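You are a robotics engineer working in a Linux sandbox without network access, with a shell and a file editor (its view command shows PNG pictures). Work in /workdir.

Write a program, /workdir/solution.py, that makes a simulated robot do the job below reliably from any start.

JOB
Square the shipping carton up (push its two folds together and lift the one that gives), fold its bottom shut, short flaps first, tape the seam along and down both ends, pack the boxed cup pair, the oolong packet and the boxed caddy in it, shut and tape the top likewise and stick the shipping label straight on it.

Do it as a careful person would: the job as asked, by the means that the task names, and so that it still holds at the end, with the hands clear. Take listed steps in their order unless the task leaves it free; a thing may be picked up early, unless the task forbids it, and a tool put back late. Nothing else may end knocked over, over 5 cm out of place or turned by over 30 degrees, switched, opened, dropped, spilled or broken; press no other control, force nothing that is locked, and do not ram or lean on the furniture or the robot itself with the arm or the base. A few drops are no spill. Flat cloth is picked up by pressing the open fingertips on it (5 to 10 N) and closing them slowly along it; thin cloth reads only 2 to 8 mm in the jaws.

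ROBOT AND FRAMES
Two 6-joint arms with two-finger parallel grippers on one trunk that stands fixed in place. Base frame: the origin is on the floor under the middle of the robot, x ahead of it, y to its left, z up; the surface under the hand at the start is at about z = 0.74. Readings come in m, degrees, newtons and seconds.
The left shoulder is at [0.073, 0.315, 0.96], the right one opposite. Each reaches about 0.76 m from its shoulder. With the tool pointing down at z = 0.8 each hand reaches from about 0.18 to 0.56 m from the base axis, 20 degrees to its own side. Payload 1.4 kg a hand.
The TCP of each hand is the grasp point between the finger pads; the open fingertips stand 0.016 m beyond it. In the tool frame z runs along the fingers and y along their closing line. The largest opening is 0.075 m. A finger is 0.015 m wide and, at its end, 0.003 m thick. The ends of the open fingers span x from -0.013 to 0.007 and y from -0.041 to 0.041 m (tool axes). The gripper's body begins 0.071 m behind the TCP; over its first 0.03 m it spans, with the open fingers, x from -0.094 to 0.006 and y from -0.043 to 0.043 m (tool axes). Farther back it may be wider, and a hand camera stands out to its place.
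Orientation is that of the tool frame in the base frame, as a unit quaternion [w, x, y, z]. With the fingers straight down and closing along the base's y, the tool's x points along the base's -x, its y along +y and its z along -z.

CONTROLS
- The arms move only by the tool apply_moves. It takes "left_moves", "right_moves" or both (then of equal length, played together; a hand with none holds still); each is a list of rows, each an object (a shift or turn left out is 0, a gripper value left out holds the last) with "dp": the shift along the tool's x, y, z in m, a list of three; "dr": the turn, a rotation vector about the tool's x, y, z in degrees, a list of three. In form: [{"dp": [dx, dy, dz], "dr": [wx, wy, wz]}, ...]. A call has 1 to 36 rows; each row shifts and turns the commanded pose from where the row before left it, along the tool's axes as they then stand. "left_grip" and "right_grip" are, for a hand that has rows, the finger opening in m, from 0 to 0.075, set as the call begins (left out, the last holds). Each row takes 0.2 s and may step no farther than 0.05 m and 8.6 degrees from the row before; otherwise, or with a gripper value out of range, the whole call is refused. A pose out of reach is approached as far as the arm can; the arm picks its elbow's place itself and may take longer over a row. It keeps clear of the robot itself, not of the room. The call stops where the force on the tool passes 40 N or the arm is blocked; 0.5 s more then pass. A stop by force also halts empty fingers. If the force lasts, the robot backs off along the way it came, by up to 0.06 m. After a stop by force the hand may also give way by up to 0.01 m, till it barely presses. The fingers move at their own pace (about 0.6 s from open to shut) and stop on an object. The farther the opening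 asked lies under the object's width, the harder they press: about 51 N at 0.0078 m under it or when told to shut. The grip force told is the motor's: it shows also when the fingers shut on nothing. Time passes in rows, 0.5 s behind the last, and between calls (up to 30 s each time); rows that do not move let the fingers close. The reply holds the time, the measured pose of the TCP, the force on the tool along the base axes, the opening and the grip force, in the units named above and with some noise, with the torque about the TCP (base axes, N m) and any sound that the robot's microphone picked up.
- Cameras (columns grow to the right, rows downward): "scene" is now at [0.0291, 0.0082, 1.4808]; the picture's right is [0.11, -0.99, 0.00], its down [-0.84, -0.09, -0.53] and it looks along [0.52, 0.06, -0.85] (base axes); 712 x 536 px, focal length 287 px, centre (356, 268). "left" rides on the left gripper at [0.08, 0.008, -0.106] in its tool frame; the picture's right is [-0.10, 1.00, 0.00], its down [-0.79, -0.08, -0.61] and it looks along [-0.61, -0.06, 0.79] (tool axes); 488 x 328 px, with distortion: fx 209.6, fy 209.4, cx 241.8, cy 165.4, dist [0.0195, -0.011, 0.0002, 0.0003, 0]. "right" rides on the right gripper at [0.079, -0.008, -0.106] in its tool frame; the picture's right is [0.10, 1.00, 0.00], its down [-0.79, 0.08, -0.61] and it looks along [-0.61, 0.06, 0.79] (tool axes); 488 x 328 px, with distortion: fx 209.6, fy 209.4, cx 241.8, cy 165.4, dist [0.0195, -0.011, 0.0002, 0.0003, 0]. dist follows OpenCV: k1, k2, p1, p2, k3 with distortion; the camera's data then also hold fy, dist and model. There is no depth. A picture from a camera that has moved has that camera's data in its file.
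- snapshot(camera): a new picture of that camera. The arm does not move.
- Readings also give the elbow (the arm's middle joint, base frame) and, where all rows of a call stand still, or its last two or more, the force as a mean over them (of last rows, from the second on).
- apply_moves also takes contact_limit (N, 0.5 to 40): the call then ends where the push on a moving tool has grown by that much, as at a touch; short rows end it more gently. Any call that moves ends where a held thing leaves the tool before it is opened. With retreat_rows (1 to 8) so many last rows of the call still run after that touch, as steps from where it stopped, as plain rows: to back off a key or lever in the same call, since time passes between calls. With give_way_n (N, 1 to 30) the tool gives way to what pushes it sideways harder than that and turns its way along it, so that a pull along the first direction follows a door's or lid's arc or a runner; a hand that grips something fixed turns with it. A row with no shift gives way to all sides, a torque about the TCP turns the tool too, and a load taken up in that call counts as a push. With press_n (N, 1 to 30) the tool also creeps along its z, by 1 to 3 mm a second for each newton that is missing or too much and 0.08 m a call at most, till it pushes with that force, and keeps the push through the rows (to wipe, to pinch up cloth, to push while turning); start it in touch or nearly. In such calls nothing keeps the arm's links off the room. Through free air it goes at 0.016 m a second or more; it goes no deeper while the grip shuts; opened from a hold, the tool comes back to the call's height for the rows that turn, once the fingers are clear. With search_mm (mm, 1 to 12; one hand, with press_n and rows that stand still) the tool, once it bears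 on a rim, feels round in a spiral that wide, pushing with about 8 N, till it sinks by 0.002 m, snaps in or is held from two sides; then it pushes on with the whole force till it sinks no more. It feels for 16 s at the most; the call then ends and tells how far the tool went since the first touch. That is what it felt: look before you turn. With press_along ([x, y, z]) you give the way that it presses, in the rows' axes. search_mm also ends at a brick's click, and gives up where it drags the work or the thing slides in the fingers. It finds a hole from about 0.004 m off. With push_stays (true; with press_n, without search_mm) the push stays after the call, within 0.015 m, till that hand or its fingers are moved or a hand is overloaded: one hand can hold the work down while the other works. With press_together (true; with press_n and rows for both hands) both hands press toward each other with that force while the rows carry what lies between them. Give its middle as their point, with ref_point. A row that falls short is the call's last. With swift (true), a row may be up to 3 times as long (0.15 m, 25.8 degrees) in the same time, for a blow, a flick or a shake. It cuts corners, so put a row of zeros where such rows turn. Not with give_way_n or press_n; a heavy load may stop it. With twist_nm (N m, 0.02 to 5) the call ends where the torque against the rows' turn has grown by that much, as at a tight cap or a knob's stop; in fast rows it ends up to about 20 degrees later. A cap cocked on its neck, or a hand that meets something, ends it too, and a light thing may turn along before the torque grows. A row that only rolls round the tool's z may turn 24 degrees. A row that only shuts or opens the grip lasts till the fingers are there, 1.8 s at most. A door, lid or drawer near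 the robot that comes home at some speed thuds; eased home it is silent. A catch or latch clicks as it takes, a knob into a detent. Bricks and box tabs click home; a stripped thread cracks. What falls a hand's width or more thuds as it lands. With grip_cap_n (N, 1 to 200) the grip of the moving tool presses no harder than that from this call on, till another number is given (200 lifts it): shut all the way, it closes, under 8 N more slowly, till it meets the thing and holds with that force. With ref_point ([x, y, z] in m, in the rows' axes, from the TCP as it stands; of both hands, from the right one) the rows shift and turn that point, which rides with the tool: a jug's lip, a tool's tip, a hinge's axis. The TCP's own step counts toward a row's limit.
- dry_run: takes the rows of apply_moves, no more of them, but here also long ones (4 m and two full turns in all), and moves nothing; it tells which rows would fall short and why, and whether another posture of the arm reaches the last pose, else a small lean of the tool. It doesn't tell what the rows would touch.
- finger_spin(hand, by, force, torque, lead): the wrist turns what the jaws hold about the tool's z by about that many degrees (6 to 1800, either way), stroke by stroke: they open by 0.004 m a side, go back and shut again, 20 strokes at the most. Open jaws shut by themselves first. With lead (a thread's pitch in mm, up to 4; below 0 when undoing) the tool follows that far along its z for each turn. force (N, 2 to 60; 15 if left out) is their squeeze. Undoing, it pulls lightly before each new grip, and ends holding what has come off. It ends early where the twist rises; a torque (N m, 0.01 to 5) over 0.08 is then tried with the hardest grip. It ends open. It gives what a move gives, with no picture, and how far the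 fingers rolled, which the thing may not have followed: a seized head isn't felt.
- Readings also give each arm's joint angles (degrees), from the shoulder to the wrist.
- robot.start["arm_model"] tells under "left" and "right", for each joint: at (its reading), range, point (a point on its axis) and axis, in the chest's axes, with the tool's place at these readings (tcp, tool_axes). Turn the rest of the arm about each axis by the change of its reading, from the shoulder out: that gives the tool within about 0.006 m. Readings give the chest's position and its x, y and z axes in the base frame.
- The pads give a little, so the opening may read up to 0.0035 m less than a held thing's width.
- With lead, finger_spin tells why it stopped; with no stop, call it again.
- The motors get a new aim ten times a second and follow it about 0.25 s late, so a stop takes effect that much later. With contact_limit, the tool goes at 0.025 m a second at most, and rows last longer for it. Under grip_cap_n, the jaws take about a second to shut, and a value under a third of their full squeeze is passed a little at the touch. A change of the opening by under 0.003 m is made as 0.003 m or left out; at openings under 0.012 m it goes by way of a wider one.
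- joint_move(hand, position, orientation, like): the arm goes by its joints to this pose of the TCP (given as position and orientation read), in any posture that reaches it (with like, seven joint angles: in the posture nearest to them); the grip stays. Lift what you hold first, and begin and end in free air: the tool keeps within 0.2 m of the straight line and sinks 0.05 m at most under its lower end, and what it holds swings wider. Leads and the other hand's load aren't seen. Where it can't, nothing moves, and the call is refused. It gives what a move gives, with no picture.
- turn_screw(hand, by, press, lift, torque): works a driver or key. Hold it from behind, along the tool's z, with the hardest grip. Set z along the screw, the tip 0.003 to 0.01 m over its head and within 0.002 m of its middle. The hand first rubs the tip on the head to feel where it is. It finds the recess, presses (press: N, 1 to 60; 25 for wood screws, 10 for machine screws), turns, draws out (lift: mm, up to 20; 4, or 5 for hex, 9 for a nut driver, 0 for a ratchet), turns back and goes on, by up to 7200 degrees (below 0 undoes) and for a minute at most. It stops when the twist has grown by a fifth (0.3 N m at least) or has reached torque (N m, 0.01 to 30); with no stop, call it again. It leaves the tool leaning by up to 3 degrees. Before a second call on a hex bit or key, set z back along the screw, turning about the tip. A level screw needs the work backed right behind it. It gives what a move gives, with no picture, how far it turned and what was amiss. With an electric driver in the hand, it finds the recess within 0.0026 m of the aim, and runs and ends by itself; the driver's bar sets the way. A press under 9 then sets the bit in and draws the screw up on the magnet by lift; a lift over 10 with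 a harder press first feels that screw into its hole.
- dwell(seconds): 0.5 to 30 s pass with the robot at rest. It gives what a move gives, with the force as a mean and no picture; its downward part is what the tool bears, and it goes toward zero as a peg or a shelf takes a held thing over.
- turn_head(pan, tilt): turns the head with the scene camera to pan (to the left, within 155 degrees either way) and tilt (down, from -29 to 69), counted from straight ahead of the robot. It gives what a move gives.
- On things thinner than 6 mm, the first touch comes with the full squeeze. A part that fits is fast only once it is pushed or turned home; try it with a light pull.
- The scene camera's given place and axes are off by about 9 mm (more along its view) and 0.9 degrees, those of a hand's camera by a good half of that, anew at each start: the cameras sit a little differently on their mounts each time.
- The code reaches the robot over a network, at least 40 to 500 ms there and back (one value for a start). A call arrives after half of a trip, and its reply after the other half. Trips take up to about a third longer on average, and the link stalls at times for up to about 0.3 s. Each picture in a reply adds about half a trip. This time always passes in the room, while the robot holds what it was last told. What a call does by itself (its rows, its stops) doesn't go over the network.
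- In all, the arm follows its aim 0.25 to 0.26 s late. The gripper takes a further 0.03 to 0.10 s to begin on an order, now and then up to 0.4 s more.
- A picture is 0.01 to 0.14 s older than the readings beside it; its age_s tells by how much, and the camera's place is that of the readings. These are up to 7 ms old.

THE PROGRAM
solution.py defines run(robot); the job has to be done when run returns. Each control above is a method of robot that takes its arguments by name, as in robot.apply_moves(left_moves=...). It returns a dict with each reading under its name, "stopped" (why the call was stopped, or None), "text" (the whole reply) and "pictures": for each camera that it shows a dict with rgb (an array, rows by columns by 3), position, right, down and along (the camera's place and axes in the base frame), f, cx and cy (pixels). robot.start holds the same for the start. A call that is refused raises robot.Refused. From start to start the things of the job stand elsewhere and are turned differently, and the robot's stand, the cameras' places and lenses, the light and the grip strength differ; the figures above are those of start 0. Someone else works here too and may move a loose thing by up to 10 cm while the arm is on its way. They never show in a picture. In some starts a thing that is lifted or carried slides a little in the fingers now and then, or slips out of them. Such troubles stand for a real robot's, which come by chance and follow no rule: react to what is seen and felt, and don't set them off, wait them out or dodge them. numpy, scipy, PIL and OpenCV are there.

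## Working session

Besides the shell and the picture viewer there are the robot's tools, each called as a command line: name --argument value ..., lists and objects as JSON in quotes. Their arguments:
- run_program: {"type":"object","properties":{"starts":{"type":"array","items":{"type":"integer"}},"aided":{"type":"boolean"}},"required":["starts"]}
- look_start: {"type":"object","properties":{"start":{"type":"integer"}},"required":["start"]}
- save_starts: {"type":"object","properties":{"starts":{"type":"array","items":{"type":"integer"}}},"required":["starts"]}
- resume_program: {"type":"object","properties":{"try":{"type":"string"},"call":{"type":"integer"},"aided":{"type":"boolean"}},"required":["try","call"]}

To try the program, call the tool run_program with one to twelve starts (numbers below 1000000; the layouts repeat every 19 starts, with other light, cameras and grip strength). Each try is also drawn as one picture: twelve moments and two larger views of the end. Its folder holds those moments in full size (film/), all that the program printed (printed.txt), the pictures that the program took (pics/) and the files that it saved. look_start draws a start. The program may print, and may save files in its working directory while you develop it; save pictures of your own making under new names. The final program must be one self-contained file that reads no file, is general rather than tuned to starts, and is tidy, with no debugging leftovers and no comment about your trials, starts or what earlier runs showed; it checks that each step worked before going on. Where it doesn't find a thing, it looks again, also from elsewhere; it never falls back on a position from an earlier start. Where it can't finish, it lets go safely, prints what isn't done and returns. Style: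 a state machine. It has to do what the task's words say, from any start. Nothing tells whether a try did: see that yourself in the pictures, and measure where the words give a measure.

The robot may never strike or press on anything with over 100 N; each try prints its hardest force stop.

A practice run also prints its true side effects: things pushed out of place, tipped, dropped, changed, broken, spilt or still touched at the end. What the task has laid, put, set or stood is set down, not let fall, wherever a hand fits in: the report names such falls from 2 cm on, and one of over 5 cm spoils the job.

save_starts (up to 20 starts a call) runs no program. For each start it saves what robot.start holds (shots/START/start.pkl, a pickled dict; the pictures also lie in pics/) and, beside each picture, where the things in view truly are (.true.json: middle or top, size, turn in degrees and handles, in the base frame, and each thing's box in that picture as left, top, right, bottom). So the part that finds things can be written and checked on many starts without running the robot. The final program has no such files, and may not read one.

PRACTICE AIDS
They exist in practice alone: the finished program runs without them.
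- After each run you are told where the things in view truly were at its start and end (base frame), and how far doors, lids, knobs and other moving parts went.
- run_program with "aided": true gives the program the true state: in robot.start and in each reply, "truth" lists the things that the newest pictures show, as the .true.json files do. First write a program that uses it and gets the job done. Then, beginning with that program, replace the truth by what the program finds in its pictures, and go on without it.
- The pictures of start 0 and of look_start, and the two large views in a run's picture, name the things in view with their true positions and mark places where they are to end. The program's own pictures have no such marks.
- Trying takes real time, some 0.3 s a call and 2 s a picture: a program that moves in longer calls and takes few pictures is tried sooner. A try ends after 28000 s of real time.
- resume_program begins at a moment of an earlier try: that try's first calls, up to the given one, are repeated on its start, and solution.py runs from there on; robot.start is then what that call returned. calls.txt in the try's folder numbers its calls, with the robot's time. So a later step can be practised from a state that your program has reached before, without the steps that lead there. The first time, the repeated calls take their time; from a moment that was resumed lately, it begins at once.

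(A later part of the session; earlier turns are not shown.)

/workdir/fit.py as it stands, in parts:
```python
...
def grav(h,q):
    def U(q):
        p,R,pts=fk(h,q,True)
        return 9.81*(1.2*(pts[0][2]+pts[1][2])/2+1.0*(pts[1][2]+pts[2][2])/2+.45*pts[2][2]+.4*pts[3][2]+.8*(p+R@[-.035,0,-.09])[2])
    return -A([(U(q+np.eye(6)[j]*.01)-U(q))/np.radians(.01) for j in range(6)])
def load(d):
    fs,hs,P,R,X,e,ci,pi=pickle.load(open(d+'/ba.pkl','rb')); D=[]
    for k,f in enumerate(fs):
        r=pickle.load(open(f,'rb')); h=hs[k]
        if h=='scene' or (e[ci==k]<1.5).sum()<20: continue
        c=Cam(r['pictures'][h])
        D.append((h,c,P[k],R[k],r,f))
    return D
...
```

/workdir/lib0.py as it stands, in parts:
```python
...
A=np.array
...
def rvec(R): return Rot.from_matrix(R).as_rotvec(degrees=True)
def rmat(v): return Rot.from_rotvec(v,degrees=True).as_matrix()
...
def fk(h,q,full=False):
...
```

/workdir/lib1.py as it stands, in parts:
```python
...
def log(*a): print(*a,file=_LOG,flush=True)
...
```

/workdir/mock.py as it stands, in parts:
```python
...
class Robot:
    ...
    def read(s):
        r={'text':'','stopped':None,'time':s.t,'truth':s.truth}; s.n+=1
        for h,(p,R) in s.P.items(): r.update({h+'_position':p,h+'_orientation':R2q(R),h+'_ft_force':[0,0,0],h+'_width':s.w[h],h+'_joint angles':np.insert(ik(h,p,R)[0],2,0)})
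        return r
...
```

```bash
cd /workdir && cat > fit2.py <<'E'
exec(open('fit.py').read().split("if __name__")[0])
for d in sys.argv[1:]:
    D=load(d); L=pickle.load(open(d+'/log.pkl','rb')); Q={}; n={'left':0,'right':0}
    for h,q0,qc,q,r in L:
        if r is None: Q['%s%02d'%(h[0],n[h])]=(q,np.sign(q-q0),qc); n[h]+=1
    dat=[]
    for h,c,P,R,r,f in D:
        q,dr,qc=Q[f[-7:-4]]; p,Rt=fk(h,q); dat.append((h,q,dr,grav(h,q),Rt.T@(c.p-p),Rt.T@c.R,P,R))
    def res(x):
        o=[]
        for k,(h,q,dr,g,mp,mR,P,R) in enumerate(dat):
            y=x[7+12*(h=='right'):][:12]; z=x[31+6*k:][:6]
            p,Rt=fk(h,q+y[6:]+z)
            pc=p+Rt@(mp+y[:3]*.001); Rc=Rt@mR@rmat(y[3:6]); G=rmat(x[3:6]); c0=A([.4,0,.9])
            o+=[((G@(P-c0)*(1+x[6]*.01)+c0+x[:3]*.001)-pc)*1000/.6,rvec(G@R@Rc.T)/.12]
        return np.r_[np.concatenate(o),x/np.r_[[20]*3,[2]*4,np.tile(np.r_[[4]*3,[.5]*3,[1.5]*6],2),np.tile([.2,.15,.15,.4,.5,.8],len(dat))]]
    s=least_squares(res,np.zeros(31+6*len(dat)),loss='soft_l1',max_nfev=12); print(np.round(s.x[:7],1)); print(np.round(s.x[7:31].reshape(2,-1),1))
    for k,t in enumerate(dat): print(t[0][0],' '.join('%5.1f'%v for v in s.x[31+6*k:][:6]),'|',''.join('+' if v>0 else '-' for v in t[2]),'|',' '.join('%5.2f'%v for v in t[3][1:]),'|',np.round(t[1]).astype(int))
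E
python3 fit2.py runs/007_start17
```

```text
[-0.2  1.3 -0.6  0.4  0.3 -0.8  2.2]
[[-0.6  0.6  0.5  0.6  0.5 -0.3 -0.3  0.1 -0.2  0.9  0.8 -0.1]
 [-2.9  2.6 -1.  -0.3  1.5 -0.5 -0.  -1.   0.9  0.2  0.9  3. ]]
l  -0.0  -0.0   0.1   0.1   0.2   0.2 | ++--++ |  8.76  5.25 -0.00 -0.17  0.02 | [ 54  25  88  65 106   0]
l  -0.4   0.0  -0.1   0.1   0.1   0.6 | ++-+-- | 10.79  5.14 -0.16 -0.24  0.01 | [ 57  42  67  75 108 -58]
l   0.6  -0.1  -0.0  -0.2   0.6   0.8 | --+--+ | 10.65  5.16 -0.12  0.19 -0.02 | [ 30  41  70  71  70 -17]
l   0.4  -0.1  -0.1  -0.2   0.1  -0.8 | ---+++ | 10.71  5.24 -0.06  0.26 -0.01 | [25 41 69 72 71 66]
l  -0.1   0.2   0.0   1.3  -0.2  -0.1 | +-+-++ |  4.74  5.47  0.55  0.17 -0.03 | [ 34  -5 131  30  78  70]
l  -0.1  -0.1  -0.1  -0.4   0.0   0.8 | ++-++- |  8.18  5.35  0.39  0.10 -0.02 | [ 38  20 105  38  85  45]
l   0.3  -0.1  -0.0  -1.5   0.5   1.3 | -+-+-- | 11.12  5.16 -0.13  0.16 -0.02 | [32 45 64 74 75  3]
l  -0.1   0.2   0.3   1.1  -0.3   0.0 | +-+-+- |  5.94  5.16  0.48  0.04 -0.01 | [ 39   5 127  26  86   2]
l  -0.1  -0.0  -0.0  -0.9   0.1  -0.4 | ++-+++ |  9.90  5.42  0.26  0.03 -0.00 | [40 32 86 49 88  9]
l   0.3   0.0  -0.1  -0.4   0.3  -0.1 | --++-+ |  9.32  5.12 -0.08  0.23 -0.02 | [24 30 86 65 71 32]
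l  -0.1   0.1   0.0   1.0  -0.3  -1.2 | +-+-++ |  6.87  4.95  0.48  0.15 -0.03 | [ 31  13 123  24  82  77]
l  -0.5  -0.0  -0.2   1.2  -0.9  -0.4 | ++-++- | 10.46  5.27  0.06 -0.20  0.02 | [ 58  38  77  60 108 -13]
l   0.2   0.0   0.1   0.1   0.4  -0.5 | --+--+ |  6.43  5.02  0.41  0.15 -0.02 | [ 32  10 124  29  82  80]
l  -0.1   0.1   0.2  -0.2  -0.4  -0.2 | +--++- |  5.92  5.39  0.52 -0.00 -0.02 | [ 45   4 124  31  97  76]
r  -0.0   0.5   0.2  -0.8  -0.2   0.6 | ++--++ | 10.88  5.17 -0.07 -0.25  0.02 | [ 67  43  70  68 119  46]
r   0.1  -0.0   0.1  -0.3   0.8  -0.5 | --+--+ |  9.86  5.20 -0.05  0.20 -0.00 | [30 34 79 69 76 69]
r  -0.1  -0.1  -0.3   0.2   0.1   1.1 | --+--- |  9.79  5.15  0.00  0.28 -0.03 | [21 33 85 59 65 22]
r  -0.2  -0.1  -0.1  -0.0  -0.2   1.1 | ++-++- | 10.07  5.25  0.03  0.17 -0.01 | [ 31  35  80  62  69 -46]
r  -0.3   0.1   0.1  -0.2  -0.6  -0.7 | +-+-++ |  8.91  5.34  0.17 -0.07  0.00 | [ 50  25  92  53 101  36]
r   0.4  -0.3  -0.1   0.3   0.5   1.4 | --+--- |  6.34  5.55  0.58 -0.03  0.03 | [ 39   5 119  31  87 -72]
r   0.5   0.2  -0.0  -0.1  -0.3  -0.2 | ++-+++ |  7.05  5.16  0.22 -0.29  0.04 | [ 69  13 112  43 118 -18]
r   0.2  -0.2   0.0   1.0  -0.1  -0.4 | --+--+ |  6.24  5.07  0.46 -0.25  0.03 | [ 58   8 126  24 116 -14]
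r   0.0   0.0  -0.2  -0.3   0.5  -0.4 | -+-+-+ |  9.21  5.40  0.17  0.10 -0.01 | [36 27 88 56 82 16]
r  -0.0   0.0   0.0   0.3  -0.3   1.1 | +++-+- |  9.32  5.45  0.23 -0.12  0.02 | [ 49  27  88  54  97 -50]
r  -0.0   0.1   0.0  -0.1   0.1  -0.9 | -+-+-+ |  9.39  5.23  0.00  0.04 -0.00 | [42 30 85 63 91 46]
r   0.0   0.0  -0.0  -0.2   0.2   0.4 | -+-+-- | 11.31  5.32  0.01  0.12 -0.01 | [ 31  45  63  69  76 -22]
r   0.0  -0.1   0.1   0.4  -0.1   1.0 | +-+-+- |  5.79  5.32  0.57 -0.11  0.03 | [ 45   3 127  26  94 -86]
r  -0.0  -0.0  -0.0   0.1   0.2  -1.1 | -+-+-+ |  8.46  5.24  0.23  0.13 -0.01 | [ 35  22 101  46  83  68]
```

```bash
mkdir -p /workdir/src && cd /workdir/src && cat > p1_geometry.py <<'E'
"""Set up, pack, tape and label a shipping carton with two arms.

The program first calibrates arms and cameras against each other and maps the table.  A state
machine (class Job) then works through the steps; each state looks, acts, checks its result and
names the next state.  Lengths are in m, angles in degrees, forces in N.  A pose is a pair
(position, rotation matrix) in the base frame.
"""
import itertools
import math
import re

import cv2
import numpy as np
from scipy import ndimage
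from scipy.spatial.transform import Rotation

# ---------------------------------------------------------------- geometry

HANDS = ('left', 'right')
SIDE = {'left': 1, 'right': -1}
OTHER = {'left': 'right', 'right': 'left'}
TABLE = .74
EYE = np.eye(3)


class Setback(Exception):
    """A step did not work; the state machine looks again and decides how to go on."""


def vec(*x):
    return np.array(x, float)


def unit(v):
    return np.asarray(v, float) / np.linalg.norm(v)


def sin(a):
    return math.sin(math.radians(a))


def cos(a):
    return math.cos(math.radians(a))


def wrap(a, period=360):
    return (a + period / 2) % period - period / 2


def Rx(a):
    return vec([1, 0, 0], [0, cos(a), -sin(a)], [0, sin(a), cos(a)])


def Ry(a):
    return vec([cos(a), 0, sin(a)], [0, 1, 0], [-sin(a), 0, cos(a)])


def Rz(a):
    return vec([cos(a), -sin(a), 0], [sin(a), cos(a), 0], [0, 0, 1])


def rotvec(R):
    return Rotation.from_matrix(R).as_rotvec(degrees=True)


def rotmat(v):
    return cv2.Rodrigues(np.radians(v))[0]


def heading(v):
    return math.degrees(math.atan2(v[1], v[0]))


def frame(x, y, yaw, z=0.):
    return vec(x, y, z), Rz(yaw)


def on(F, pose):
    """A pose given in the frame F, in the base frame."""
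    return F[0] + F[1] @ pose[0], F[1] @ pose[1]


def inverse(F):
    return -F[1].T @ F[0], F[1].T


def shifted(pose, d):
    return pose[0] + d, pose[1]


def raised(pose, dz):
    return shifted(pose, vec(0, 0, dz))


def blend(a, b, n):
    """n even steps from pose a to pose b."""
    turn = rotvec(a[1].T @ b[1])
    return [(a[0] + (b[0] - a[0]) * k / n, a[1] @ rotmat(turn * k / n)) for k in range(1, n + 1)]


def steps(a, b, step, turn):
    angle = math.degrees(math.acos(min(1, max(-1, (np.trace(a[1].T @ b[1]) - 1) / 2))))
    return max(1, math.ceil(max(np.linalg.norm(b[0] - a[0]) / step, angle / turn)))


# ---------------------------------------------------------------- arm model

DOWN = np.diag([-1., 1, -1])
TIP = vec(-.003, 0, .016)
WRIST_TO_TCP = vec(.044, 0, .1663)
UPPER_ARM, FOREARM, WRIST_LINK = .264, vec(-.06, 0, .245), .074
LIMITS = vec([-148, 173], [-88, 118], [2, 175], [-88, 88], [2, 178], [-118, 118])
STIFFNESS = vec(80, 80, 80, 10, 10, 10)        # N m per radian


def pointing(azimuth, tilt):
    """Fingers tilted from straight down toward an azimuth, with the camera on the lower side."""
    return Rz(azimuth) @ Ry(-tilt) @ DOWN


def tips(p, R, point=TIP):
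    """The TCP's pose that puts a point of the tool (the fingertips) at p."""
    return np.asarray(p, float) - R @ point, R


def links(hand, q):
    """Frames of the upper arm, forearm, wrist link and tool."""
    s = SIDE[hand]
    R1 = Rz(-s * q[0])
    p1, R2 = vec(.06, .3 * s, .96) + .02 * R1[:, 0], R1 @ Ry(q[1])
    p2, R3 = p1 + UPPER_ARM * R2[:, 2], R2 @ Ry(q[2])
    p3, R4 = p2 + R3 @ FOREARM, R3 @ Ry(q[3])
    R = R4 @ Rx(-s * q[4]) @ Ry(q[5]) @ Rx(90 * s)
    return (p1, R2), (p2, R3), (p3, R4), (p3 + WRIST_LINK * R4[:, 2] + R @ WRIST_TO_TCP, R)


def fk(hand, q):
    return links(hand, q)[3]


def ik(hand, pose):
    """Joint angles for a pose, and the margin to the nearest limit (degrees, or mm of reach)."""
    s = SIDE[hand]
    w = pose[0] - pose[1] @ WRIST_TO_TCP - (.06, .3 * s, .96)
    azimuth = heading(w)
    M = Rz(-azimuth) @ pose[1] @ Rx(-90 * s)
    pitch = (heading((-s * M[2, 1], -s * M[0, 1])) + 60) % 360 - 60
    r, z = math.hypot(w[0], w[1]) - .02 - WRIST_LINK * sin(pitch), w[2] - WRIST_LINK * cos(pitch)
    a, b, d = UPPER_ARM, math.hypot(*FOREARM), math.hypot(r, z)
    bend = math.degrees(math.acos(min(1, max(-1, (d * d - a * a - b * b) / (2 * a * b)))))
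    q2 = heading((z, r)) - heading((a + b * cos(bend), b * sin(bend)))
    q3 = bend + heading((FOREARM[2], -FOREARM[0]))
    q = vec(-s * azimuth, q2, q3, pitch - q2 - q3, math.degrees(math.acos(min(1, max(-1, M[1, 1])))),
            heading((s * M[1, 2], -s * M[1, 0])))
    return q, min((q - LIMITS[:, 0]).min(), (LIMITS[:, 1] - q).min(), (a + b - d) * 1000)


def joint_axes(hand, q):
    """Directions of the six joint axes, a point on each, and the link frames."""
    L = upper, fore, wrist, tool = links(hand, q)
    s, centre = SIDE[hand], wrist[0] + WRIST_LINK * wrist[1][:, 2]
    axes = vec([0, 0, -s], upper[1][:, 1], fore[1][:, 1], wrist[1][:, 1], -s * wrist[1][:, 0], -s * tool[1][:, 2])
    return axes, vec([.06, .3 * s, .96], upper[0], fore[0], wrist[0], centre, centre), L


def torques(hand, q, force, point):
    """Joint torques of a force at a point of the tool."""
    axes, places, L = joint_axes(hand, q)
    return (np.cross(L[3][0] + L[3][1] @ point - places, force) * axes).sum(1)


def reachable(hand, pose_of, units, need=6, span=8):
    """The pose nearest to pose_of(0, 0) that the arm reaches well."""
    best = None
    for i, j in sorted(itertools.product(range(-span, span + 1), repeat=2), key=lambda k: math.hypot(*k)):
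        pose = pose_of(i * units[0], j * units[1])
        margin = ik(hand, pose)[1]
        if margin >= need:
            return pose
        if best is None or margin > best[0]:
            best = margin, pose
    return best[1]


# Balls (x, y, z, radius) that cover the links.
FINGER = vec(*[(x, y, z, r) for xs, y, z, r in (((.002, -.008), .001, .012, .004),
                                                ((0, -.016, -.032), .004, -.008, .006),
                                                ((-.003, -.027, -.052), .007, -.03, .01),
                                                ((-.005, -.04, -.075), .01, -.052, .012)) for x in xs])
GRIPPER = vec(*[(x, y, -.082, .019) for x in (-.076, -.044, -.012) for y in (-.026, .026)],
              (-.044, 0, -.118, .036), (-.044, 0, -.16, .036), (.02, 0, -.118, .012), (.048, 0, -.116, .012),
              (.088, 0, -.117, .021))
ARM = (vec(*[(0, 0, z, .045) for z in (.09, .15, .21, .264)]),
       vec(*[(-.06, 0, z, .042) for z in (.04, .11, .18, .245)]),
       vec((0, 0, .035, .036), (.055, 0, .074, .036)))


def balls(hand, q, width, load=None):
    """Balls that cover an arm, its hand and what it holds."""
    L = links(hand, q)
    finger = FINGER + (0, width / 2, 0, 0)
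    tool = np.vstack([finger, finger * (1, -1, 1, 1), GRIPPER] + ([] if load is None else [load]))
    return np.vstack([np.c_[p + b[:, :3] @ R.T, b[:, 3]] for (p, R), b in zip(L, (*ARM, tool))])


def box(F, low, high):
    """An obstacle: the box between two corners given in the frame F."""
    low, high = vec(*low), vec(*high)
    return F[0] + F[1] @ (low + high) / 2, F[1], (high - low) / 2


def gap(spheres, boxes):
    """Least distance between balls and boxes."""
    if not boxes:
        return 1.
    centres, axes, halves = (np.array(x) for x in zip(*boxes))
    d = np.abs((spheres[None, :, :3] - centres[:, None]) @ axes) - halves[:, None]
    return (np.linalg.norm(np.maximum(d, 0), axis=2) + np.minimum(d.max(2), 0) - spheres[:, 3]).min()


def ball_gap(a, b):
    return (np.linalg.norm(a[:, None, :3] - b[None, :, :3], axis=2) - a[:, None, 3] - b[None, :, 3]).min()


E
cd /workdir && cat > t.py <<'E'
exec(open('src/p1_geometry.py').read())
import time
g={};exec(open('lib0.py').read(),g)
rng=np.random.default_rng(0)
for h in HANDS:
  for k in range(3):
    q=vec(20,20,90,30,80,10)+rng.normal(0,20,6); P=fk(h,q); print(np.abs(P[0]-g['fk'](h,q)[0]).max(),np.abs(ik(h,P)[0]-q).max(),np.abs(joint_axes(h,q)[0].T-g['jac'](h,q)[3:]).max(), np.abs(torques(h,q,vec(1,2,3),vec(0,0,0))-g['jac'](h,q)[:3].T@[1,2,3]*180/np.pi).max())
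t=time.time()
for k in range(1000): ik(h,P)
print(time.time()-t); t=time.time()
B=[box(frame(0,0,0),(0,0,0),(1,1,1))]*12
for k in range(1000): gap(balls(h,q,0),B)
print(time.time()-t)
E
python3 t.py; python3 - <<'E'
import pickle
print(pickle.load(open('/workdir/shots/2/start.pkl','rb'))['text'][:1500])
E
cat runs/059_start2/printed.txt | head; grep -h -o ">> .*" runs/*/log.txt | sed 's/[0-9.]\+/N/g' | sort | uniq -c | sort -rn | head -20
```

```text
5.551115123125783e-17 3.552713678800501e-14 1.7584822487037854e-12 7.163396156795176e-05
8.326672684688674e-17 2.1316282072803006e-14 1.002864458143904e-12 7.903957821042695e-05
2.220446049250313e-16 2.3092638912203256e-14 8.585354649426336e-13 0.0001566614485468687
5.551115123125783e-17 1.4210854715202004e-14 1.004196725773454e-12 6.680060634606244e-05
1.249000902703301e-16 2.842170943040401e-14 6.811218256075335e-13 0.0001394870304003426
5.551115123125783e-17 2.842170943040401e-14 1.1941558852868184e-12 4.860708070242303e-05
0.014624834060668945
0.11612176895141602
time: 0.0
left_position: [0.3665, 0.35, 0.9532]
left_orientation: [0.003, 0.009, 1.0, 0.005]
left_ft_force: [-0.3, 1.0, -0.2]
left_ft_torque: [-0.01, -0.01, -0.01]
left_width: 0.0749
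left_grip_force: 0.0
left_joint angles: [-7.7, 17.8, 0.0, 89.9, 71.9, 90.5, -8.9]
left_elbow: [0.1602, 0.3141, 1.211]
right_position: [0.2693, -0.0471, 0.9533]
right_orientation: [0.004, -0.009, 1.0, -0.002]
right_ft_force: [-0.1, 0.6, 0.6]
right_ft_torque: [0.0, 0.06, 0.0]
right_width: 0.0749
right_grip_force: 0.0
right_joint angles: [45.3, 19.0, 0.0, 88.3, 72.5, 90.5, 44.3]
right_elbow: [0.135, -0.2251, 1.21]
chest position: [-0.0001, 0.0001, 0.9599]
chest axes: [[1.0, 0.0, 0.0], [0.0, 1.0, 0.0], [0.0, 0.0, 1.0]]
head pan, tilt: [11.6, 57.3]
     15 >> heard: rip
      7 >> heard: snap
      6 >> heard: rip, rip
      3 >> the left forearm leant on something, up to N N
      3 >> stopped in row N (left hand): the held thing left the tool; the commanded pose is now the measured one
      3 >> right hand out of reach, approached as far as the arm can: row N (row N: the arm would meet the other arm; short by N m and N degrees)
      3 >> left hand out of reach, approached as far as the arm can: row N (row N: joint N at its end (N is at the shoulder); short by N m and N degrees)
      2 >> stopped in row N (left hand): the force on the tool passed its limit at N N (the readings are from after the stop); the commanded pose is now the measured one
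      2 >> stopped in row N (left hand): the arm was blocked (hand on something outside); the commanded pose is now the measured one
      1 >> stopped in row N (right hand): the held thing left the tool; the commanded pose is now the measured one
      1 >> stopped in row N (right hand): the arm was blocked; the commanded pose is now the measured one
      1 >> stopped in row N (right hand): the arm was blocked (hand on something outside); the commanded pose is now the measured one
      1 >> right hand out of reach, approached as far as the arm can: row N (row N: joint N at its end (N is at the shoulder); short by N m and N degrees)
      1 >> left hand out of reach, approached as far as the arm can: row N (row N: the arm would meet the other arm; short by N m and N degrees)
      1 >> heard: thud, thud
      1 >> heard: snap, rip
      1 >> heard: rip, snap, rip
      1 >> heard: rip, rip, rip, rip, rip
      1 >> heard: rip, rip, rip, rip
      1 >> heard: rip, rip, rip
```

```bash
cd /workdir; ls; cat src/p1_geometry.py
```

```text
__pycache__
cap.py
e1.py
e10.py
e11.py
e12.py
e13.py
e14.py
e15.py
e16.py
e17.py
e18.py
e19.py
e2.py
e20.py
e21.py
e22.py
e23.py
e24.py
e25.py
e26.py
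e27.py
e28.py
e29.py
e3.py
e30.py
e31.py
e32.py
e33.py
e34.py
e35.py
e36.py
e37.py
e38.py
e4.py
e5.py
e6.py
e7.py
e8.py
e9.py
fit.py
fit2.py
grid.py
hc.py
kin.py
last.sh
lg.sh
lib0.py
lib1.py
lib2.py
mk.sh
mock.py
pics
rect.py
runs
sfm.py
shots
show.sh
solution.py
src
start0
t.py
tmp
"""Set up, pack, tape and label a shipping carton with two arms.

The program first calibrates arms and cameras against each other and maps the table.  A state
machine (class Job) then works through the steps; each state looks, acts, checks its result and
names the next state.  Lengths are in m, angles in degrees, forces in N.  A pose is a pair
(position, rotation matrix) in the base frame.
"""
import itertools
import math
import re

import cv2
import numpy as np
from scipy import ndimage
from scipy.spatial.transform import Rotation

# ---------------------------------------------------------------- geometry

HANDS = ('left', 'right')
SIDE = {'left': 1, 'right': -1}
OTHER = {'left': 'right', 'right': 'left'}
TABLE = .74
EYE = np.eye(3)


class Setback(Exception):
    """A step did not work; the state machine looks again and decides how to go on."""


def vec(*x):
    return np.array(x, float)


def unit(v):
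    return np.asarray(v, float) / np.linalg.norm(v)


def sin(a):
    return math.sin(math.radians(a))


def cos(a):
    return math.cos(math.radians(a))


def wrap(a, period=360):
    return (a + period / 2) % period - period / 2


def Rx(a):
    return vec([1, 0, 0], [0, cos(a), -sin(a)], [0, sin(a), cos(a)])


def Ry(a):
    return vec([cos(a), 0, sin(a)], [0, 1, 0], [-sin(a), 0, cos(a)])


def Rz(a):
    return vec([cos(a), -sin(a), 0], [sin(a), cos(a), 0], [0, 0, 1])


def rotvec(R):
    return Rotation.from_matrix(R).as_rotvec(degrees=True)


def rotmat(v):
    return cv2.Rodrigues(np.radians(v))[0]


def heading(v):
    return math.degrees(math.atan2(v[1], v[0]))


def frame(x, y, yaw, z=0.):
    return vec(x, y, z), Rz(yaw)


def on(F, pose):
    """A pose given in the frame F, in the base frame."""
    return F[0] + F[1] @ pose[0], F[1] @ pose[1]


def inverse(F):
    return -F[1].T @ F[0], F[1].T


def shifted(pose, d):
    return pose[0] + d, pose[1]


def raised(pose, dz):
    return shifted(pose, vec(0, 0, dz))


def blend(a, b, n):
    """n even steps from pose a to pose b."""
    turn = rotvec(a[1].T @ b[1])
    return [(a[0] + (b[0] - a[0]) * k / n, a[1] @ rotmat(turn * k / n)) for k in range(1, n + 1)]


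def steps(a, b, step, turn):
    angle = math.degrees(math.acos(min(1, max(-1, (np.trace(a[1].T @ b[1]) - 1) / 2))))
    return max(1, math.ceil(max(np.linalg.norm(b[0] - a[0]) / step, angle / turn)))


# ---------------------------------------------------------------- arm model

DOWN = np.diag([-1., 1, -1])
TIP = vec(-.003, 0, .016)
WRIST_TO_TCP = vec(.044, 0, .1663)
UPPER_ARM, FOREARM, WRIST_LINK = .264, vec(-.06, 0, .245), .074
LIMITS = vec([-148, 173], [-88, 118], [2, 175], [-88, 88], [2, 178], [-118, 118])
STIFFNESS = vec(80, 80, 80, 10, 10, 10)        # N m per radian


def pointing(azimuth, tilt):
    """Fingers tilted from straight down toward an azimuth, with the camera on the lower side."""
    return Rz(azimuth) @ Ry(-tilt) @ DOWN


def tips(p, R, point=TIP):
    """The TCP's pose that puts a point of the tool (the fingertips) at p."""
    return np.asarray(p, float) - R @ point, R


def links(hand, q):
    """Frames of the upper arm, forearm, wrist link and tool."""
    s = SIDE[hand]
    R1 = Rz(-s * q[0])
    p1, R2 = vec(.06, .3 * s, .96) + .02 * R1[:, 0], R1 @ Ry(q[1])
    p2, R3 = p1 + UPPER_ARM * R2[:, 2], R2 @ Ry(q[2])
    p3, R4 = p2 + R3 @ FOREARM, R3 @ Ry(q[3])
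    R = R4 @ Rx(-s * q[4]) @ Ry(q[5]) @ Rx(90 * s)
    return (p1, R2), (p2, R3), (p3, R4), (p3 + WRIST_LINK * R4[:, 2] + R @ WRIST_TO_TCP, R)


def fk(hand, q):
    return links(hand, q)[3]


def ik(hand, pose):
    """Joint angles for a pose, and the margin to the nearest limit (degrees, or mm of reach)."""
    s = SIDE[hand]
    w = pose[0] - pose[1] @ WRIST_TO_TCP - (.06, .3 * s, .96)
    azimuth = heading(w)
    M = Rz(-azimuth) @ pose[1] @ Rx(-90 * s)
    pitch = (heading((-s * M[2, 1], -s * M[0, 1])) + 60) % 360 - 60
    r, z = math.hypot(w[0], w[1]) - .02 - WRIST_LINK * sin(pitch), w[2] - WRIST_LINK * cos(pitch)
    a, b, d = UPPER_ARM, math.hypot(*FOREARM), math.hypot(r, z)
    bend = math.degrees(math.acos(min(1, max(-1, (d * d - a * a - b * b) / (2 * a * b)))))
    q2 = heading((z, r)) - heading((a + b * cos(bend), b * sin(bend)))
    q3 = bend + heading((FOREARM[2], -FOREARM[0]))
    q = vec(-s * azimuth, q2, q3, pitch - q2 - q3, math.degrees(math.acos(min(1, max(-1, M[1, 1])))),
            heading((s * M[1, 2], -s * M[1, 0])))
    return q, min((q - LIMITS[:, 0]).min(), (LIMITS[:, 1] - q).min(), (a + b - d) * 1000)


def joint_axes(hand, q):
    """Directions of the six joint axes, a point on each, and the link frames."""
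    L = upper, fore, wrist, tool = links(hand, q)
    s, centre = SIDE[hand], wrist[0] + WRIST_LINK * wrist[1][:, 2]
    axes = vec([0, 0, -s], upper[1][:, 1], fore[1][:, 1], wrist[1][:, 1], -s * wrist[1][:, 0], -s * tool[1][:, 2])
    return axes, vec([.06, .3 * s, .96], upper[0], fore[0], wrist[0], centre, centre), L


def torques(hand, q, force, point):
    """Joint torques of a force at a point of the tool."""
    axes, places, L = joint_axes(hand, q)
    return (np.cross(L[3][0] + L[3][1] @ point - places, force) * axes).sum(1)


def reachable(hand, pose_of, units, need=6, span=8):
    """The pose nearest to pose_of(0, 0) that the arm reaches well."""
    best = None
    for i, j in sorted(itertools.product(range(-span, span + 1), repeat=2), key=lambda k: math.hypot(*k)):
        pose = pose_of(i * units[0], j * units[1])
        margin = ik(hand, pose)[1]
        if margin >= need:
            return pose
        if best is None or margin > best[0]:
            best = margin, pose
    return best[1]


# Balls (x, y, z, radius) that cover the links.
FINGER = vec(*[(x, y, z, r) for xs, y, z, r in (((.002, -.008), .001, .012, .004),
                                                ((0, -.016, -.032), .004, -.008, .006),
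                                                ((-.003, -.027, -.052), .007, -.03, .01),
                                                ((-.005, -.04, -.075), .01, -.052, .012)) for x in xs])
GRIPPER = vec(*[(x, y, -.082, .019) for x in (-.076, -.044, -.012) for y in (-.026, .026)],
              (-.044, 0, -.118, .036), (-.044, 0, -.16, .036), (.02, 0, -.118, .012), (.048, 0, -.116, .012),
              (.088, 0, -.117, .021))
ARM = (vec(*[(0, 0, z, .045) for z in (.09, .15, .21, .264)]),
       vec(*[(-.06, 0, z, .042) for z in (.04, .11, .18, .245)]),
       vec((0, 0, .035, .036), (.055, 0, .074, .036)))


def balls(hand, q, width, load=None):
    """Balls that cover an arm, its hand and what it holds."""
    L = links(hand, q)
    finger = FINGER + (0, width / 2, 0, 0)
    tool = np.vstack([finger, finger * (1, -1, 1, 1), GRIPPER] + ([] if load is None else [load]))
    return np.vstack([np.c_[p + b[:, :3] @ R.T, b[:, 3]] for (p, R), b in zip(L, (*ARM, tool))])


def box(F, low, high):
    """An obstacle: the box between two corners given in the frame F."""
    low, high = vec(*low), vec(*high)
    return F[0] + F[1] @ (low + high) / 2, F[1], (high - low) / 2


def gap(spheres, boxes):
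    """Least distance between balls and boxes."""
    if not boxes:
        return 1.
    centres, axes, halves = (np.array(x) for x in zip(*boxes))
    d = np.abs((spheres[None, :, :3] - centres[:, None]) @ axes) - halves[:, None]
    return (np.linalg.norm(np.maximum(d, 0), axis=2) + np.minimum(d.max(2), 0) - spheres[:, 3]).min()


def ball_gap(a, b):
    return (np.linalg.norm(a[:, None, :3] - b[None, :, :3], axis=2) - a[:, None, 3] - b[None, :, 3]).min()
```

```bash
cd /workdir; cat lib0.py; cat lib1.py
```

```text
import math, json, pickle, re
import numpy as np
import cv2
from scipy.spatial.transform import Rotation as Rot
np.set_printoptions(precision=4, suppress=True, linewidth=170)
A=np.array
def Rx(d): return Rot.from_euler('x',d,degrees=True).as_matrix()
def Ry(d): return Rot.from_euler('y',d,degrees=True).as_matrix()
def Rz(d): return Rot.from_euler('z',d,degrees=True).as_matrix()
def unit(v):
    v=np.asarray(v,float); return v/np.linalg.norm(v)
def q2R(q): return Rot.from_quat([q[1],q[2],q[3],q[0]]).as_matrix()
def R2q(R):
    q=Rot.from_matrix(R).as_quat(); return [float(q[3]),float(q[0]),float(q[1]),float(q[2])]
def rvec(R): return Rot.from_matrix(R).as_rotvec(degrees=True)
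def rmat(v): return Rot.from_rotvec(v,degrees=True).as_matrix()
DOWN=np.diag([-1.,1,-1])
SIDE={'left':1,'right':-1}
LIM=A([[-148,173],[-88,118],[2,175],[-88,88],[2,178],[-118,118]],float)
def fk(h,q,full=False):
    s=SIDE[h]
    R=Rz(-s*q[0]); p=A([.06,.3*s,.96])+R@[.02,0,0]; pts=[p]
    R=R@Ry(q[1]); p=p+R@[0,0,.264]; pts.append(p)
    R=R@Ry(q[2]); p=p+R@[-.06,0,.245]; pts.append(p)
    R=R@Ry(q[3]); p=p+R@[0,0,.074]; pts.append(p)
    R=R@Rx(-s*q[4])@Ry(q[5])@Rx(90*s)
    p=p+R@[.044,0,.1663]; pts.append(p)
    return (p,R,pts) if full else (p,R)
def ik(h,p,R):
    s=SIDE[h]
    w=np.asarray(p)-R@[.044,0,.1663]-[.06,.3*s,.96]
    az=math.degrees(math.atan2(w[1],w[0]))
    M=Rz(-az)@R@Rx(-90*s)
    b=math.degrees(math.acos(np.clip(M[1,1],-1,1)))
    sg=-s
    a=math.degrees(math.atan2(sg*M[0,1],sg*M[2,1])); c=math.degrees(math.atan2(sg*M[1,0],-sg*M[1,2]))
    if a<-60: a+=360
    r=math.hypot(w[0],w[1])-.02-.074*math.sin(math.radians(a)); z=w[2]-.074*math.cos(math.radians(a))
    l1,l2=.264,math.hypot(.06,.245); d=math.hypot(r,z)
    ce=(d*d-l1*l1-l2*l2)/(2*l1*l2)
    e=math.acos(np.clip(ce,-1,1))
    q2=math.degrees(math.atan2(r,z)-math.atan2(l2*math.sin(e),l1+l2*math.cos(e)))
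    q3=math.degrees(e+math.atan2(.06,.245))
    q=A([-s*az,q2,q3,a-q2-q3,b,c])
    m=min((q-LIM[:,0]).min(),(LIM[:,1]-q).min(),(l1+l2-d)*1000)
    return q,m
def look_R(h,along,up=(0,0,1)):
    s=SIDE[h]
    Ct=A([[-.1*s,1,0],[-.79,-.08*s,-.61],[-.61,-.06*s,.79]]).T
    u,_,vt=np.linalg.svd(Ct); Ct=u@vt
    z=unit(along); x=unit(np.cross(z,up)); y=np.cross(z,x)
    return np.column_stack([x,y,z])@Ct.T
def look_pose(h,eye,target,up=None):
    d=A(target,float)-eye
    R=look_R(h,d,(0,0,-1) if up is None else up)
    return A(eye)-R@[.08,.008*SIDE[h],-.106],R
def view(h,target,dist,az,el,off=18,roll=0):
    """camera pose looking at target from direction (az,el), the target 'off' degrees up in the picture"""
    d=-A([math.cos(math.radians(el))*math.cos(math.radians(az)),math.cos(math.radians(el))*math.sin(math.radians(az)),math.sin(math.radians(el))])
    eye=A(target)-dist*d
    s=SIDE[h]
    Ct=A([[-.1*s,1,0],[-.79,-.08*s,-.61],[-.61,-.06*s,.79]]).T
    u,_,vt=np.linalg.svd(Ct); Ct=u@vt
    x=A([math.sin(math.radians(az)),-math.cos(math.radians(az)),0]); y=np.cross(d,x)
    R=np.column_stack([x,y,d])@Rz(roll)@Rx(-off)@Ct.T
    return eye-R@[.08,.008*s,-.106],R
class Cam:
    def __init__(s,pic):
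        s.p=A(pic['position'],float); R=np.column_stack([pic['right'],pic['down'],pic['along']]).astype(float)
        u,_,vt=np.linalg.svd(R); s.R=u@vt
        s.K=A([[pic['f'],0,pic['cx']],[0,pic.get('fy',pic['f']),pic['cy']],[0,0,1.]]); s.d=A(pic.get('dist',[0.]*5),float); s.rgb=pic.get('rgb')
    def proj(s,P):
        c=(np.atleast_2d(P)-s.p)@s.R; x=c[:,:2]/c[:,2:]; r2=(x*x).sum(1,keepdims=True)
        x=x*(1+s.d[0]*r2+s.d[1]*r2*r2)
        return x*[s.K[0,0],s.K[1,1]]+s.K[:2,2]
    def ray(s,uv):
        x=cv2.undistortPoints(A(uv,float).reshape(-1,1,2),s.K,s.d)[:,0]
        return np.c_[x,np.ones(len(x))]@s.R.T
    def onz(s,uv,z):
        d=s.ray(uv); return s.p+d*((z-s.p[2])/d[:,2:])
    def moved(s,x):
        import copy
        c=copy.copy(s); c.p=s.p+x[:3]; c.R=rmat(x[3:6])@s.R; return c
def corners(t):
    return A(t['centre'])+A([[i,j,k] for i in(-.5,.5) for j in(-.5,.5) for k in(-.5,.5)])*t['size']@Rz(t['yaw']).T
def jac(h,q):
    """columns: m per degree, degrees per degree"""
    p,R=fk(h,q); J=np.zeros((6,6))
    for j in range(6):
        d=np.zeros(6); d[j]=.01; p2,R2=fk(h,q+d); J[:3,j]=(p2-p)/.01; J[3:,j]=rvec(R2@R.T)/.01
    return J
HANDS=('left','right')
_LOG=open('log.txt','w')
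def log(*a): print(*a,file=_LOG,flush=True)
TIP=A([-.003,0,.016])
def tip(p,R,t=TIP): return (A(p,float)-R@t,R)
KP=A([80,80,80,10,10,10.])
class Bot:
    def __init__(s,robot):
        s.r=robot; s.last=robot.start; s.truth={}; s.note(robot.start); s.quiet=False
        s.cmd={}; s.aim={}; s.lead={}; s.trim={}; s.band={}; s.push={}; s.at={h:TIP for h in HANDS}
        for h in HANDS:
            s.sync(h); s.trim[h]=np.zeros(6); s.band[h]=A([.35,1.3,.95,.9,.85,.85])
        s.v={}
        if globals().get('SAVED'):
            import base64
            s.__dict__.update(pickle.loads(base64.b64decode(SAVED)))
    def mark(s,name):
        pickle.dump({k:v for k,v in s.__dict__.items() if k not in('r','last')},open('mark_%s.pkl'%name,'wb'))
        open('marks.txt','a').write('%s %.3f\n'%(name,s.last['time'])); log('MARK',name,s.last['time'])
    def sync(s,h):
        s.cmd[h]=s.pose(h); s.aim[h]=s.pose(h); s.lead[h]=np.zeros(6); s.push[h]=np.zeros(3)
    def note(s,r):
        s.last={**s.last,**r}
        for l in r['text'].split('\n'):
            if not l.startswith(('time','left_','right_','chest','head pan','left joints allow','right joints allow','pictures','taken','stops so')) and l.strip(): log('  >>',l)
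        for t in r.get('truth',[]) or []: s.truth[t['name']]=t
        return r
    def pose(s,h):
        return A(s.last[h+'_position']),q2R(s.last[h+'_orientation'])
    def force(s,h): return A(s.last[h+'_ft_force'])
    def q(s,h): return np.delete(s.last[h+'_joint angles'],2)
    def interp(s,a,b,n):
        v=rvec(a[1].T@b[1])
        return [(a[0]+(b[0]-a[0])*k/n,a[1]@rmat(v*k/n)) for k in range(1,n+1)]
    def nsteps(s,a,b,step,turn):
        return max(1,int(math.ceil(max(np.linalg.norm(b[0]-a[0])/step,np.linalg.norm(rvec(a[1].T@b[1]))/turn))))
    def play(s,paths,grip=None,push={},hold=0,**kw):
        out={h:[] for h in paths}; prev={h:s.cmd[h] for h in paths}; qs={h:ik(h,*s.aim[h])[0] for h in paths}; moved={}
        N=len(next(iter(paths.values())))
        for k in range(N):
            nx={}
            for h,path in paths.items():
                q,m=ik(h,*path[k]); dq=q-qs[h]; qs[h]=q
                if m<-1.5: raise RuntimeError('IK %s %d %s %s %.1f'%(h,k,path[k][0],q,m))
                s.lead[h]+=(np.sign(dq)-s.lead[h])*np.minimum(1,np.abs(dq)/.12)
                F=s.push[h]+(A(push.get(h,s.push[h]))-s.push[h])*min(1,(k+1)/max(1,N-hold)); ff=0
                if F.any():
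                    J=jac(h,q); J[:3]*=180/np.pi; ff=np.degrees(J.T@np.r_[F,np.cross(path[k][1]@s.at[h],F)]/KP)
                nx[h]=fk(h,np.clip(q+ff+s.lead[h]*s.band[h]+s.trim[h],LIM[:,0]+.5,LIM[:,1]-.5))
            n=max(s.nsteps(prev[h],nx[h],.049,8.5) for h in paths)
            for h in paths: out[h]+=s.interp(prev[h],nx[h],n); prev[h]=nx[h]
        for h in paths: s.aim[h]=paths[h][-1]; s.push[h]=A(push.get(h,s.push[h]),float)
        s.cut=False; s.slip=False; n=len(next(iter(out.values())))
        if not kw:
            for h in HANDS: out.setdefault(h,[s.cmd[h]]*n)
        while n:
            size=int(math.ceil(n/math.ceil(n/36))); args=dict(kw)
            for h,path in out.items():
                rows=[]; p0,R0=s.cmd[h]
                for p,R in path[:size]:
                    rows.append({'dp':[float(x) for x in R0.T@(p-p0)],'dr':[float(x) for x in rvec(R0.T@R)]}); p0,R0=p,R
                args[h+'_moves']=rows; s.cmd[h]=(p0,R0)
                if grip and h in grip: args[h+'_grip']=grip[h]
            r=s.note(s.r.apply_moves(**args))
            if r['stopped'] and 'held thing' in r['stopped']:
                s.slip=True; k=min(size,int(re.search(r'stopped in row (\d+)',r['text']).group(1)))-1
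                m=max(s.nsteps(s.pose(h),out[h][k],.02,5) for h in out)
                for h in out: s.cmd[h]=s.pose(h); out[h]=s.interp(s.cmd[h],out[h][k],m)+out[h][k+1:]
            elif r['stopped'] or 'out of reach' in r['text']:
                for h in out: s.sync(h)
                s.cut=True
                break
            else: out={h:out[h][size:] for h in out}
            n=len(next(iter(out.values())))
        return r
    def go(s,step=.03,turn=6,grip=None,hold=1,kw={},learn=False,push={},rows=1,joints=False,**way):
        way={h:(w if isinstance(w,list) else [w]) for h,w in way.items()}
        cur={h:s.aim[h] for h in way}; paths={h:[] for h in way}
        for k in range(max(len(w) for w in way.values())):
            tg={}
            for h,w in way.items():
                p,R=w[min(k,len(w)-1)]
                tg[h]=(cur[h][0] if p is None else A(p,float),cur[h][1] if R is None else R)
            n=max(rows,*[s.nsteps(cur[h],tg[h],step,turn) for h in way])
            qq={h:(ik(h,*cur[h])[0],ik(h,*tg[h])[0]) for h in way}
            if joints: n=max(n,*[int(np.abs(b-a).max()/turn)+1 for a,b in qq.values()])
            for h in way:
                seg=s.interp(cur[h],tg[h],n); cur[h]=tg[h]; a,b=qq[h]
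                paths[h]+=[(p,fk(h,a+(b-a)*(i+1)/n)[1]) for i,(p,R) in enumerate(seg)] if joints else seg
        for h in way: paths[h]+=[cur[h]]*hold
        r=s.play(paths,grip,push,hold,**kw)
        for h in way:
            if not s.quiet: s.show(h)
            if learn and not s.cut: s.learn(h)
        return r
    def learn(s,h,gain=.5):
        e=np.clip(ik(h,*s.aim[h])[0]-ik(h,*s.pose(h))[0],-3,3)
        s.trim[h]+=gain*e*np.abs(s.lead[h])
    def settle(s,*hs):
        for h in hs:
            e=ik(h,*s.aim[h])[0]-ik(h,*s.pose(h))[0]
            big=np.abs(e)>A([.15,.35,.2,.3,.3,.3])
            same=e*s.lead[h]>0
            s.trim[h]+=np.where(big,np.where(same,1,.5)*e,0); s.lead[h]=np.where(big,np.sign(e),s.lead[h])
        s.go(**{h:(None,None) for h in hs})
    def show(s,h):
        p,R=s.pose(h); c=s.aim[h]
        log('t%.1f'%s.last['time'],h[0],p,'e',np.round((p-c[0])*1000).astype(int),np.round(rvec(R@c[1].T),1),'F',s.force(h),'w',s.last[h+'_width'])
    def rel(s,h,d): return (s.aim[h][0]+d,None)
    def snap(s,cam,name=None):
        r=s.note(s.r.snapshot(camera=cam)); pic=r['pictures'][cam]
        if name:
            cv2.imwrite(name+'.png',pic['rgb'][:,:,::-1]); pickle.dump(r,open(name+'.pkl','wb'))
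        return pic
    def dump(s,key='carton'):
        for n,t in s.truth.items():
            if key in n: log('   ',n,{k:v for k,v in t.items() if k not in('name','box','moves','shut_open')})
    def carton(s,name=None,cams=('scene',)):
        s.truth={}
        for c in cams: s.snap(c,name and name+'_'+c[0])
        t=s.truth; o=''
        if 'shipping carton' in t: c=t['shipping carton']; o+='front c %s yaw %s tilt %s |'%(c['centre'],c['yaw'],c['tilt'])
        if 'shipping carton inside' in t: c=t['shipping carton inside']; o+='in %s %s |'%(c['top'],c['yaw'])
        for n in sorted(t):
            if n.startswith('shipping carton ') and 'now' in t[n]: o+=' %s=%d'%(''.join(w[0] for w in n.split()[2:]),t[n]['now'])
        log('   CARTON',name,o)
```

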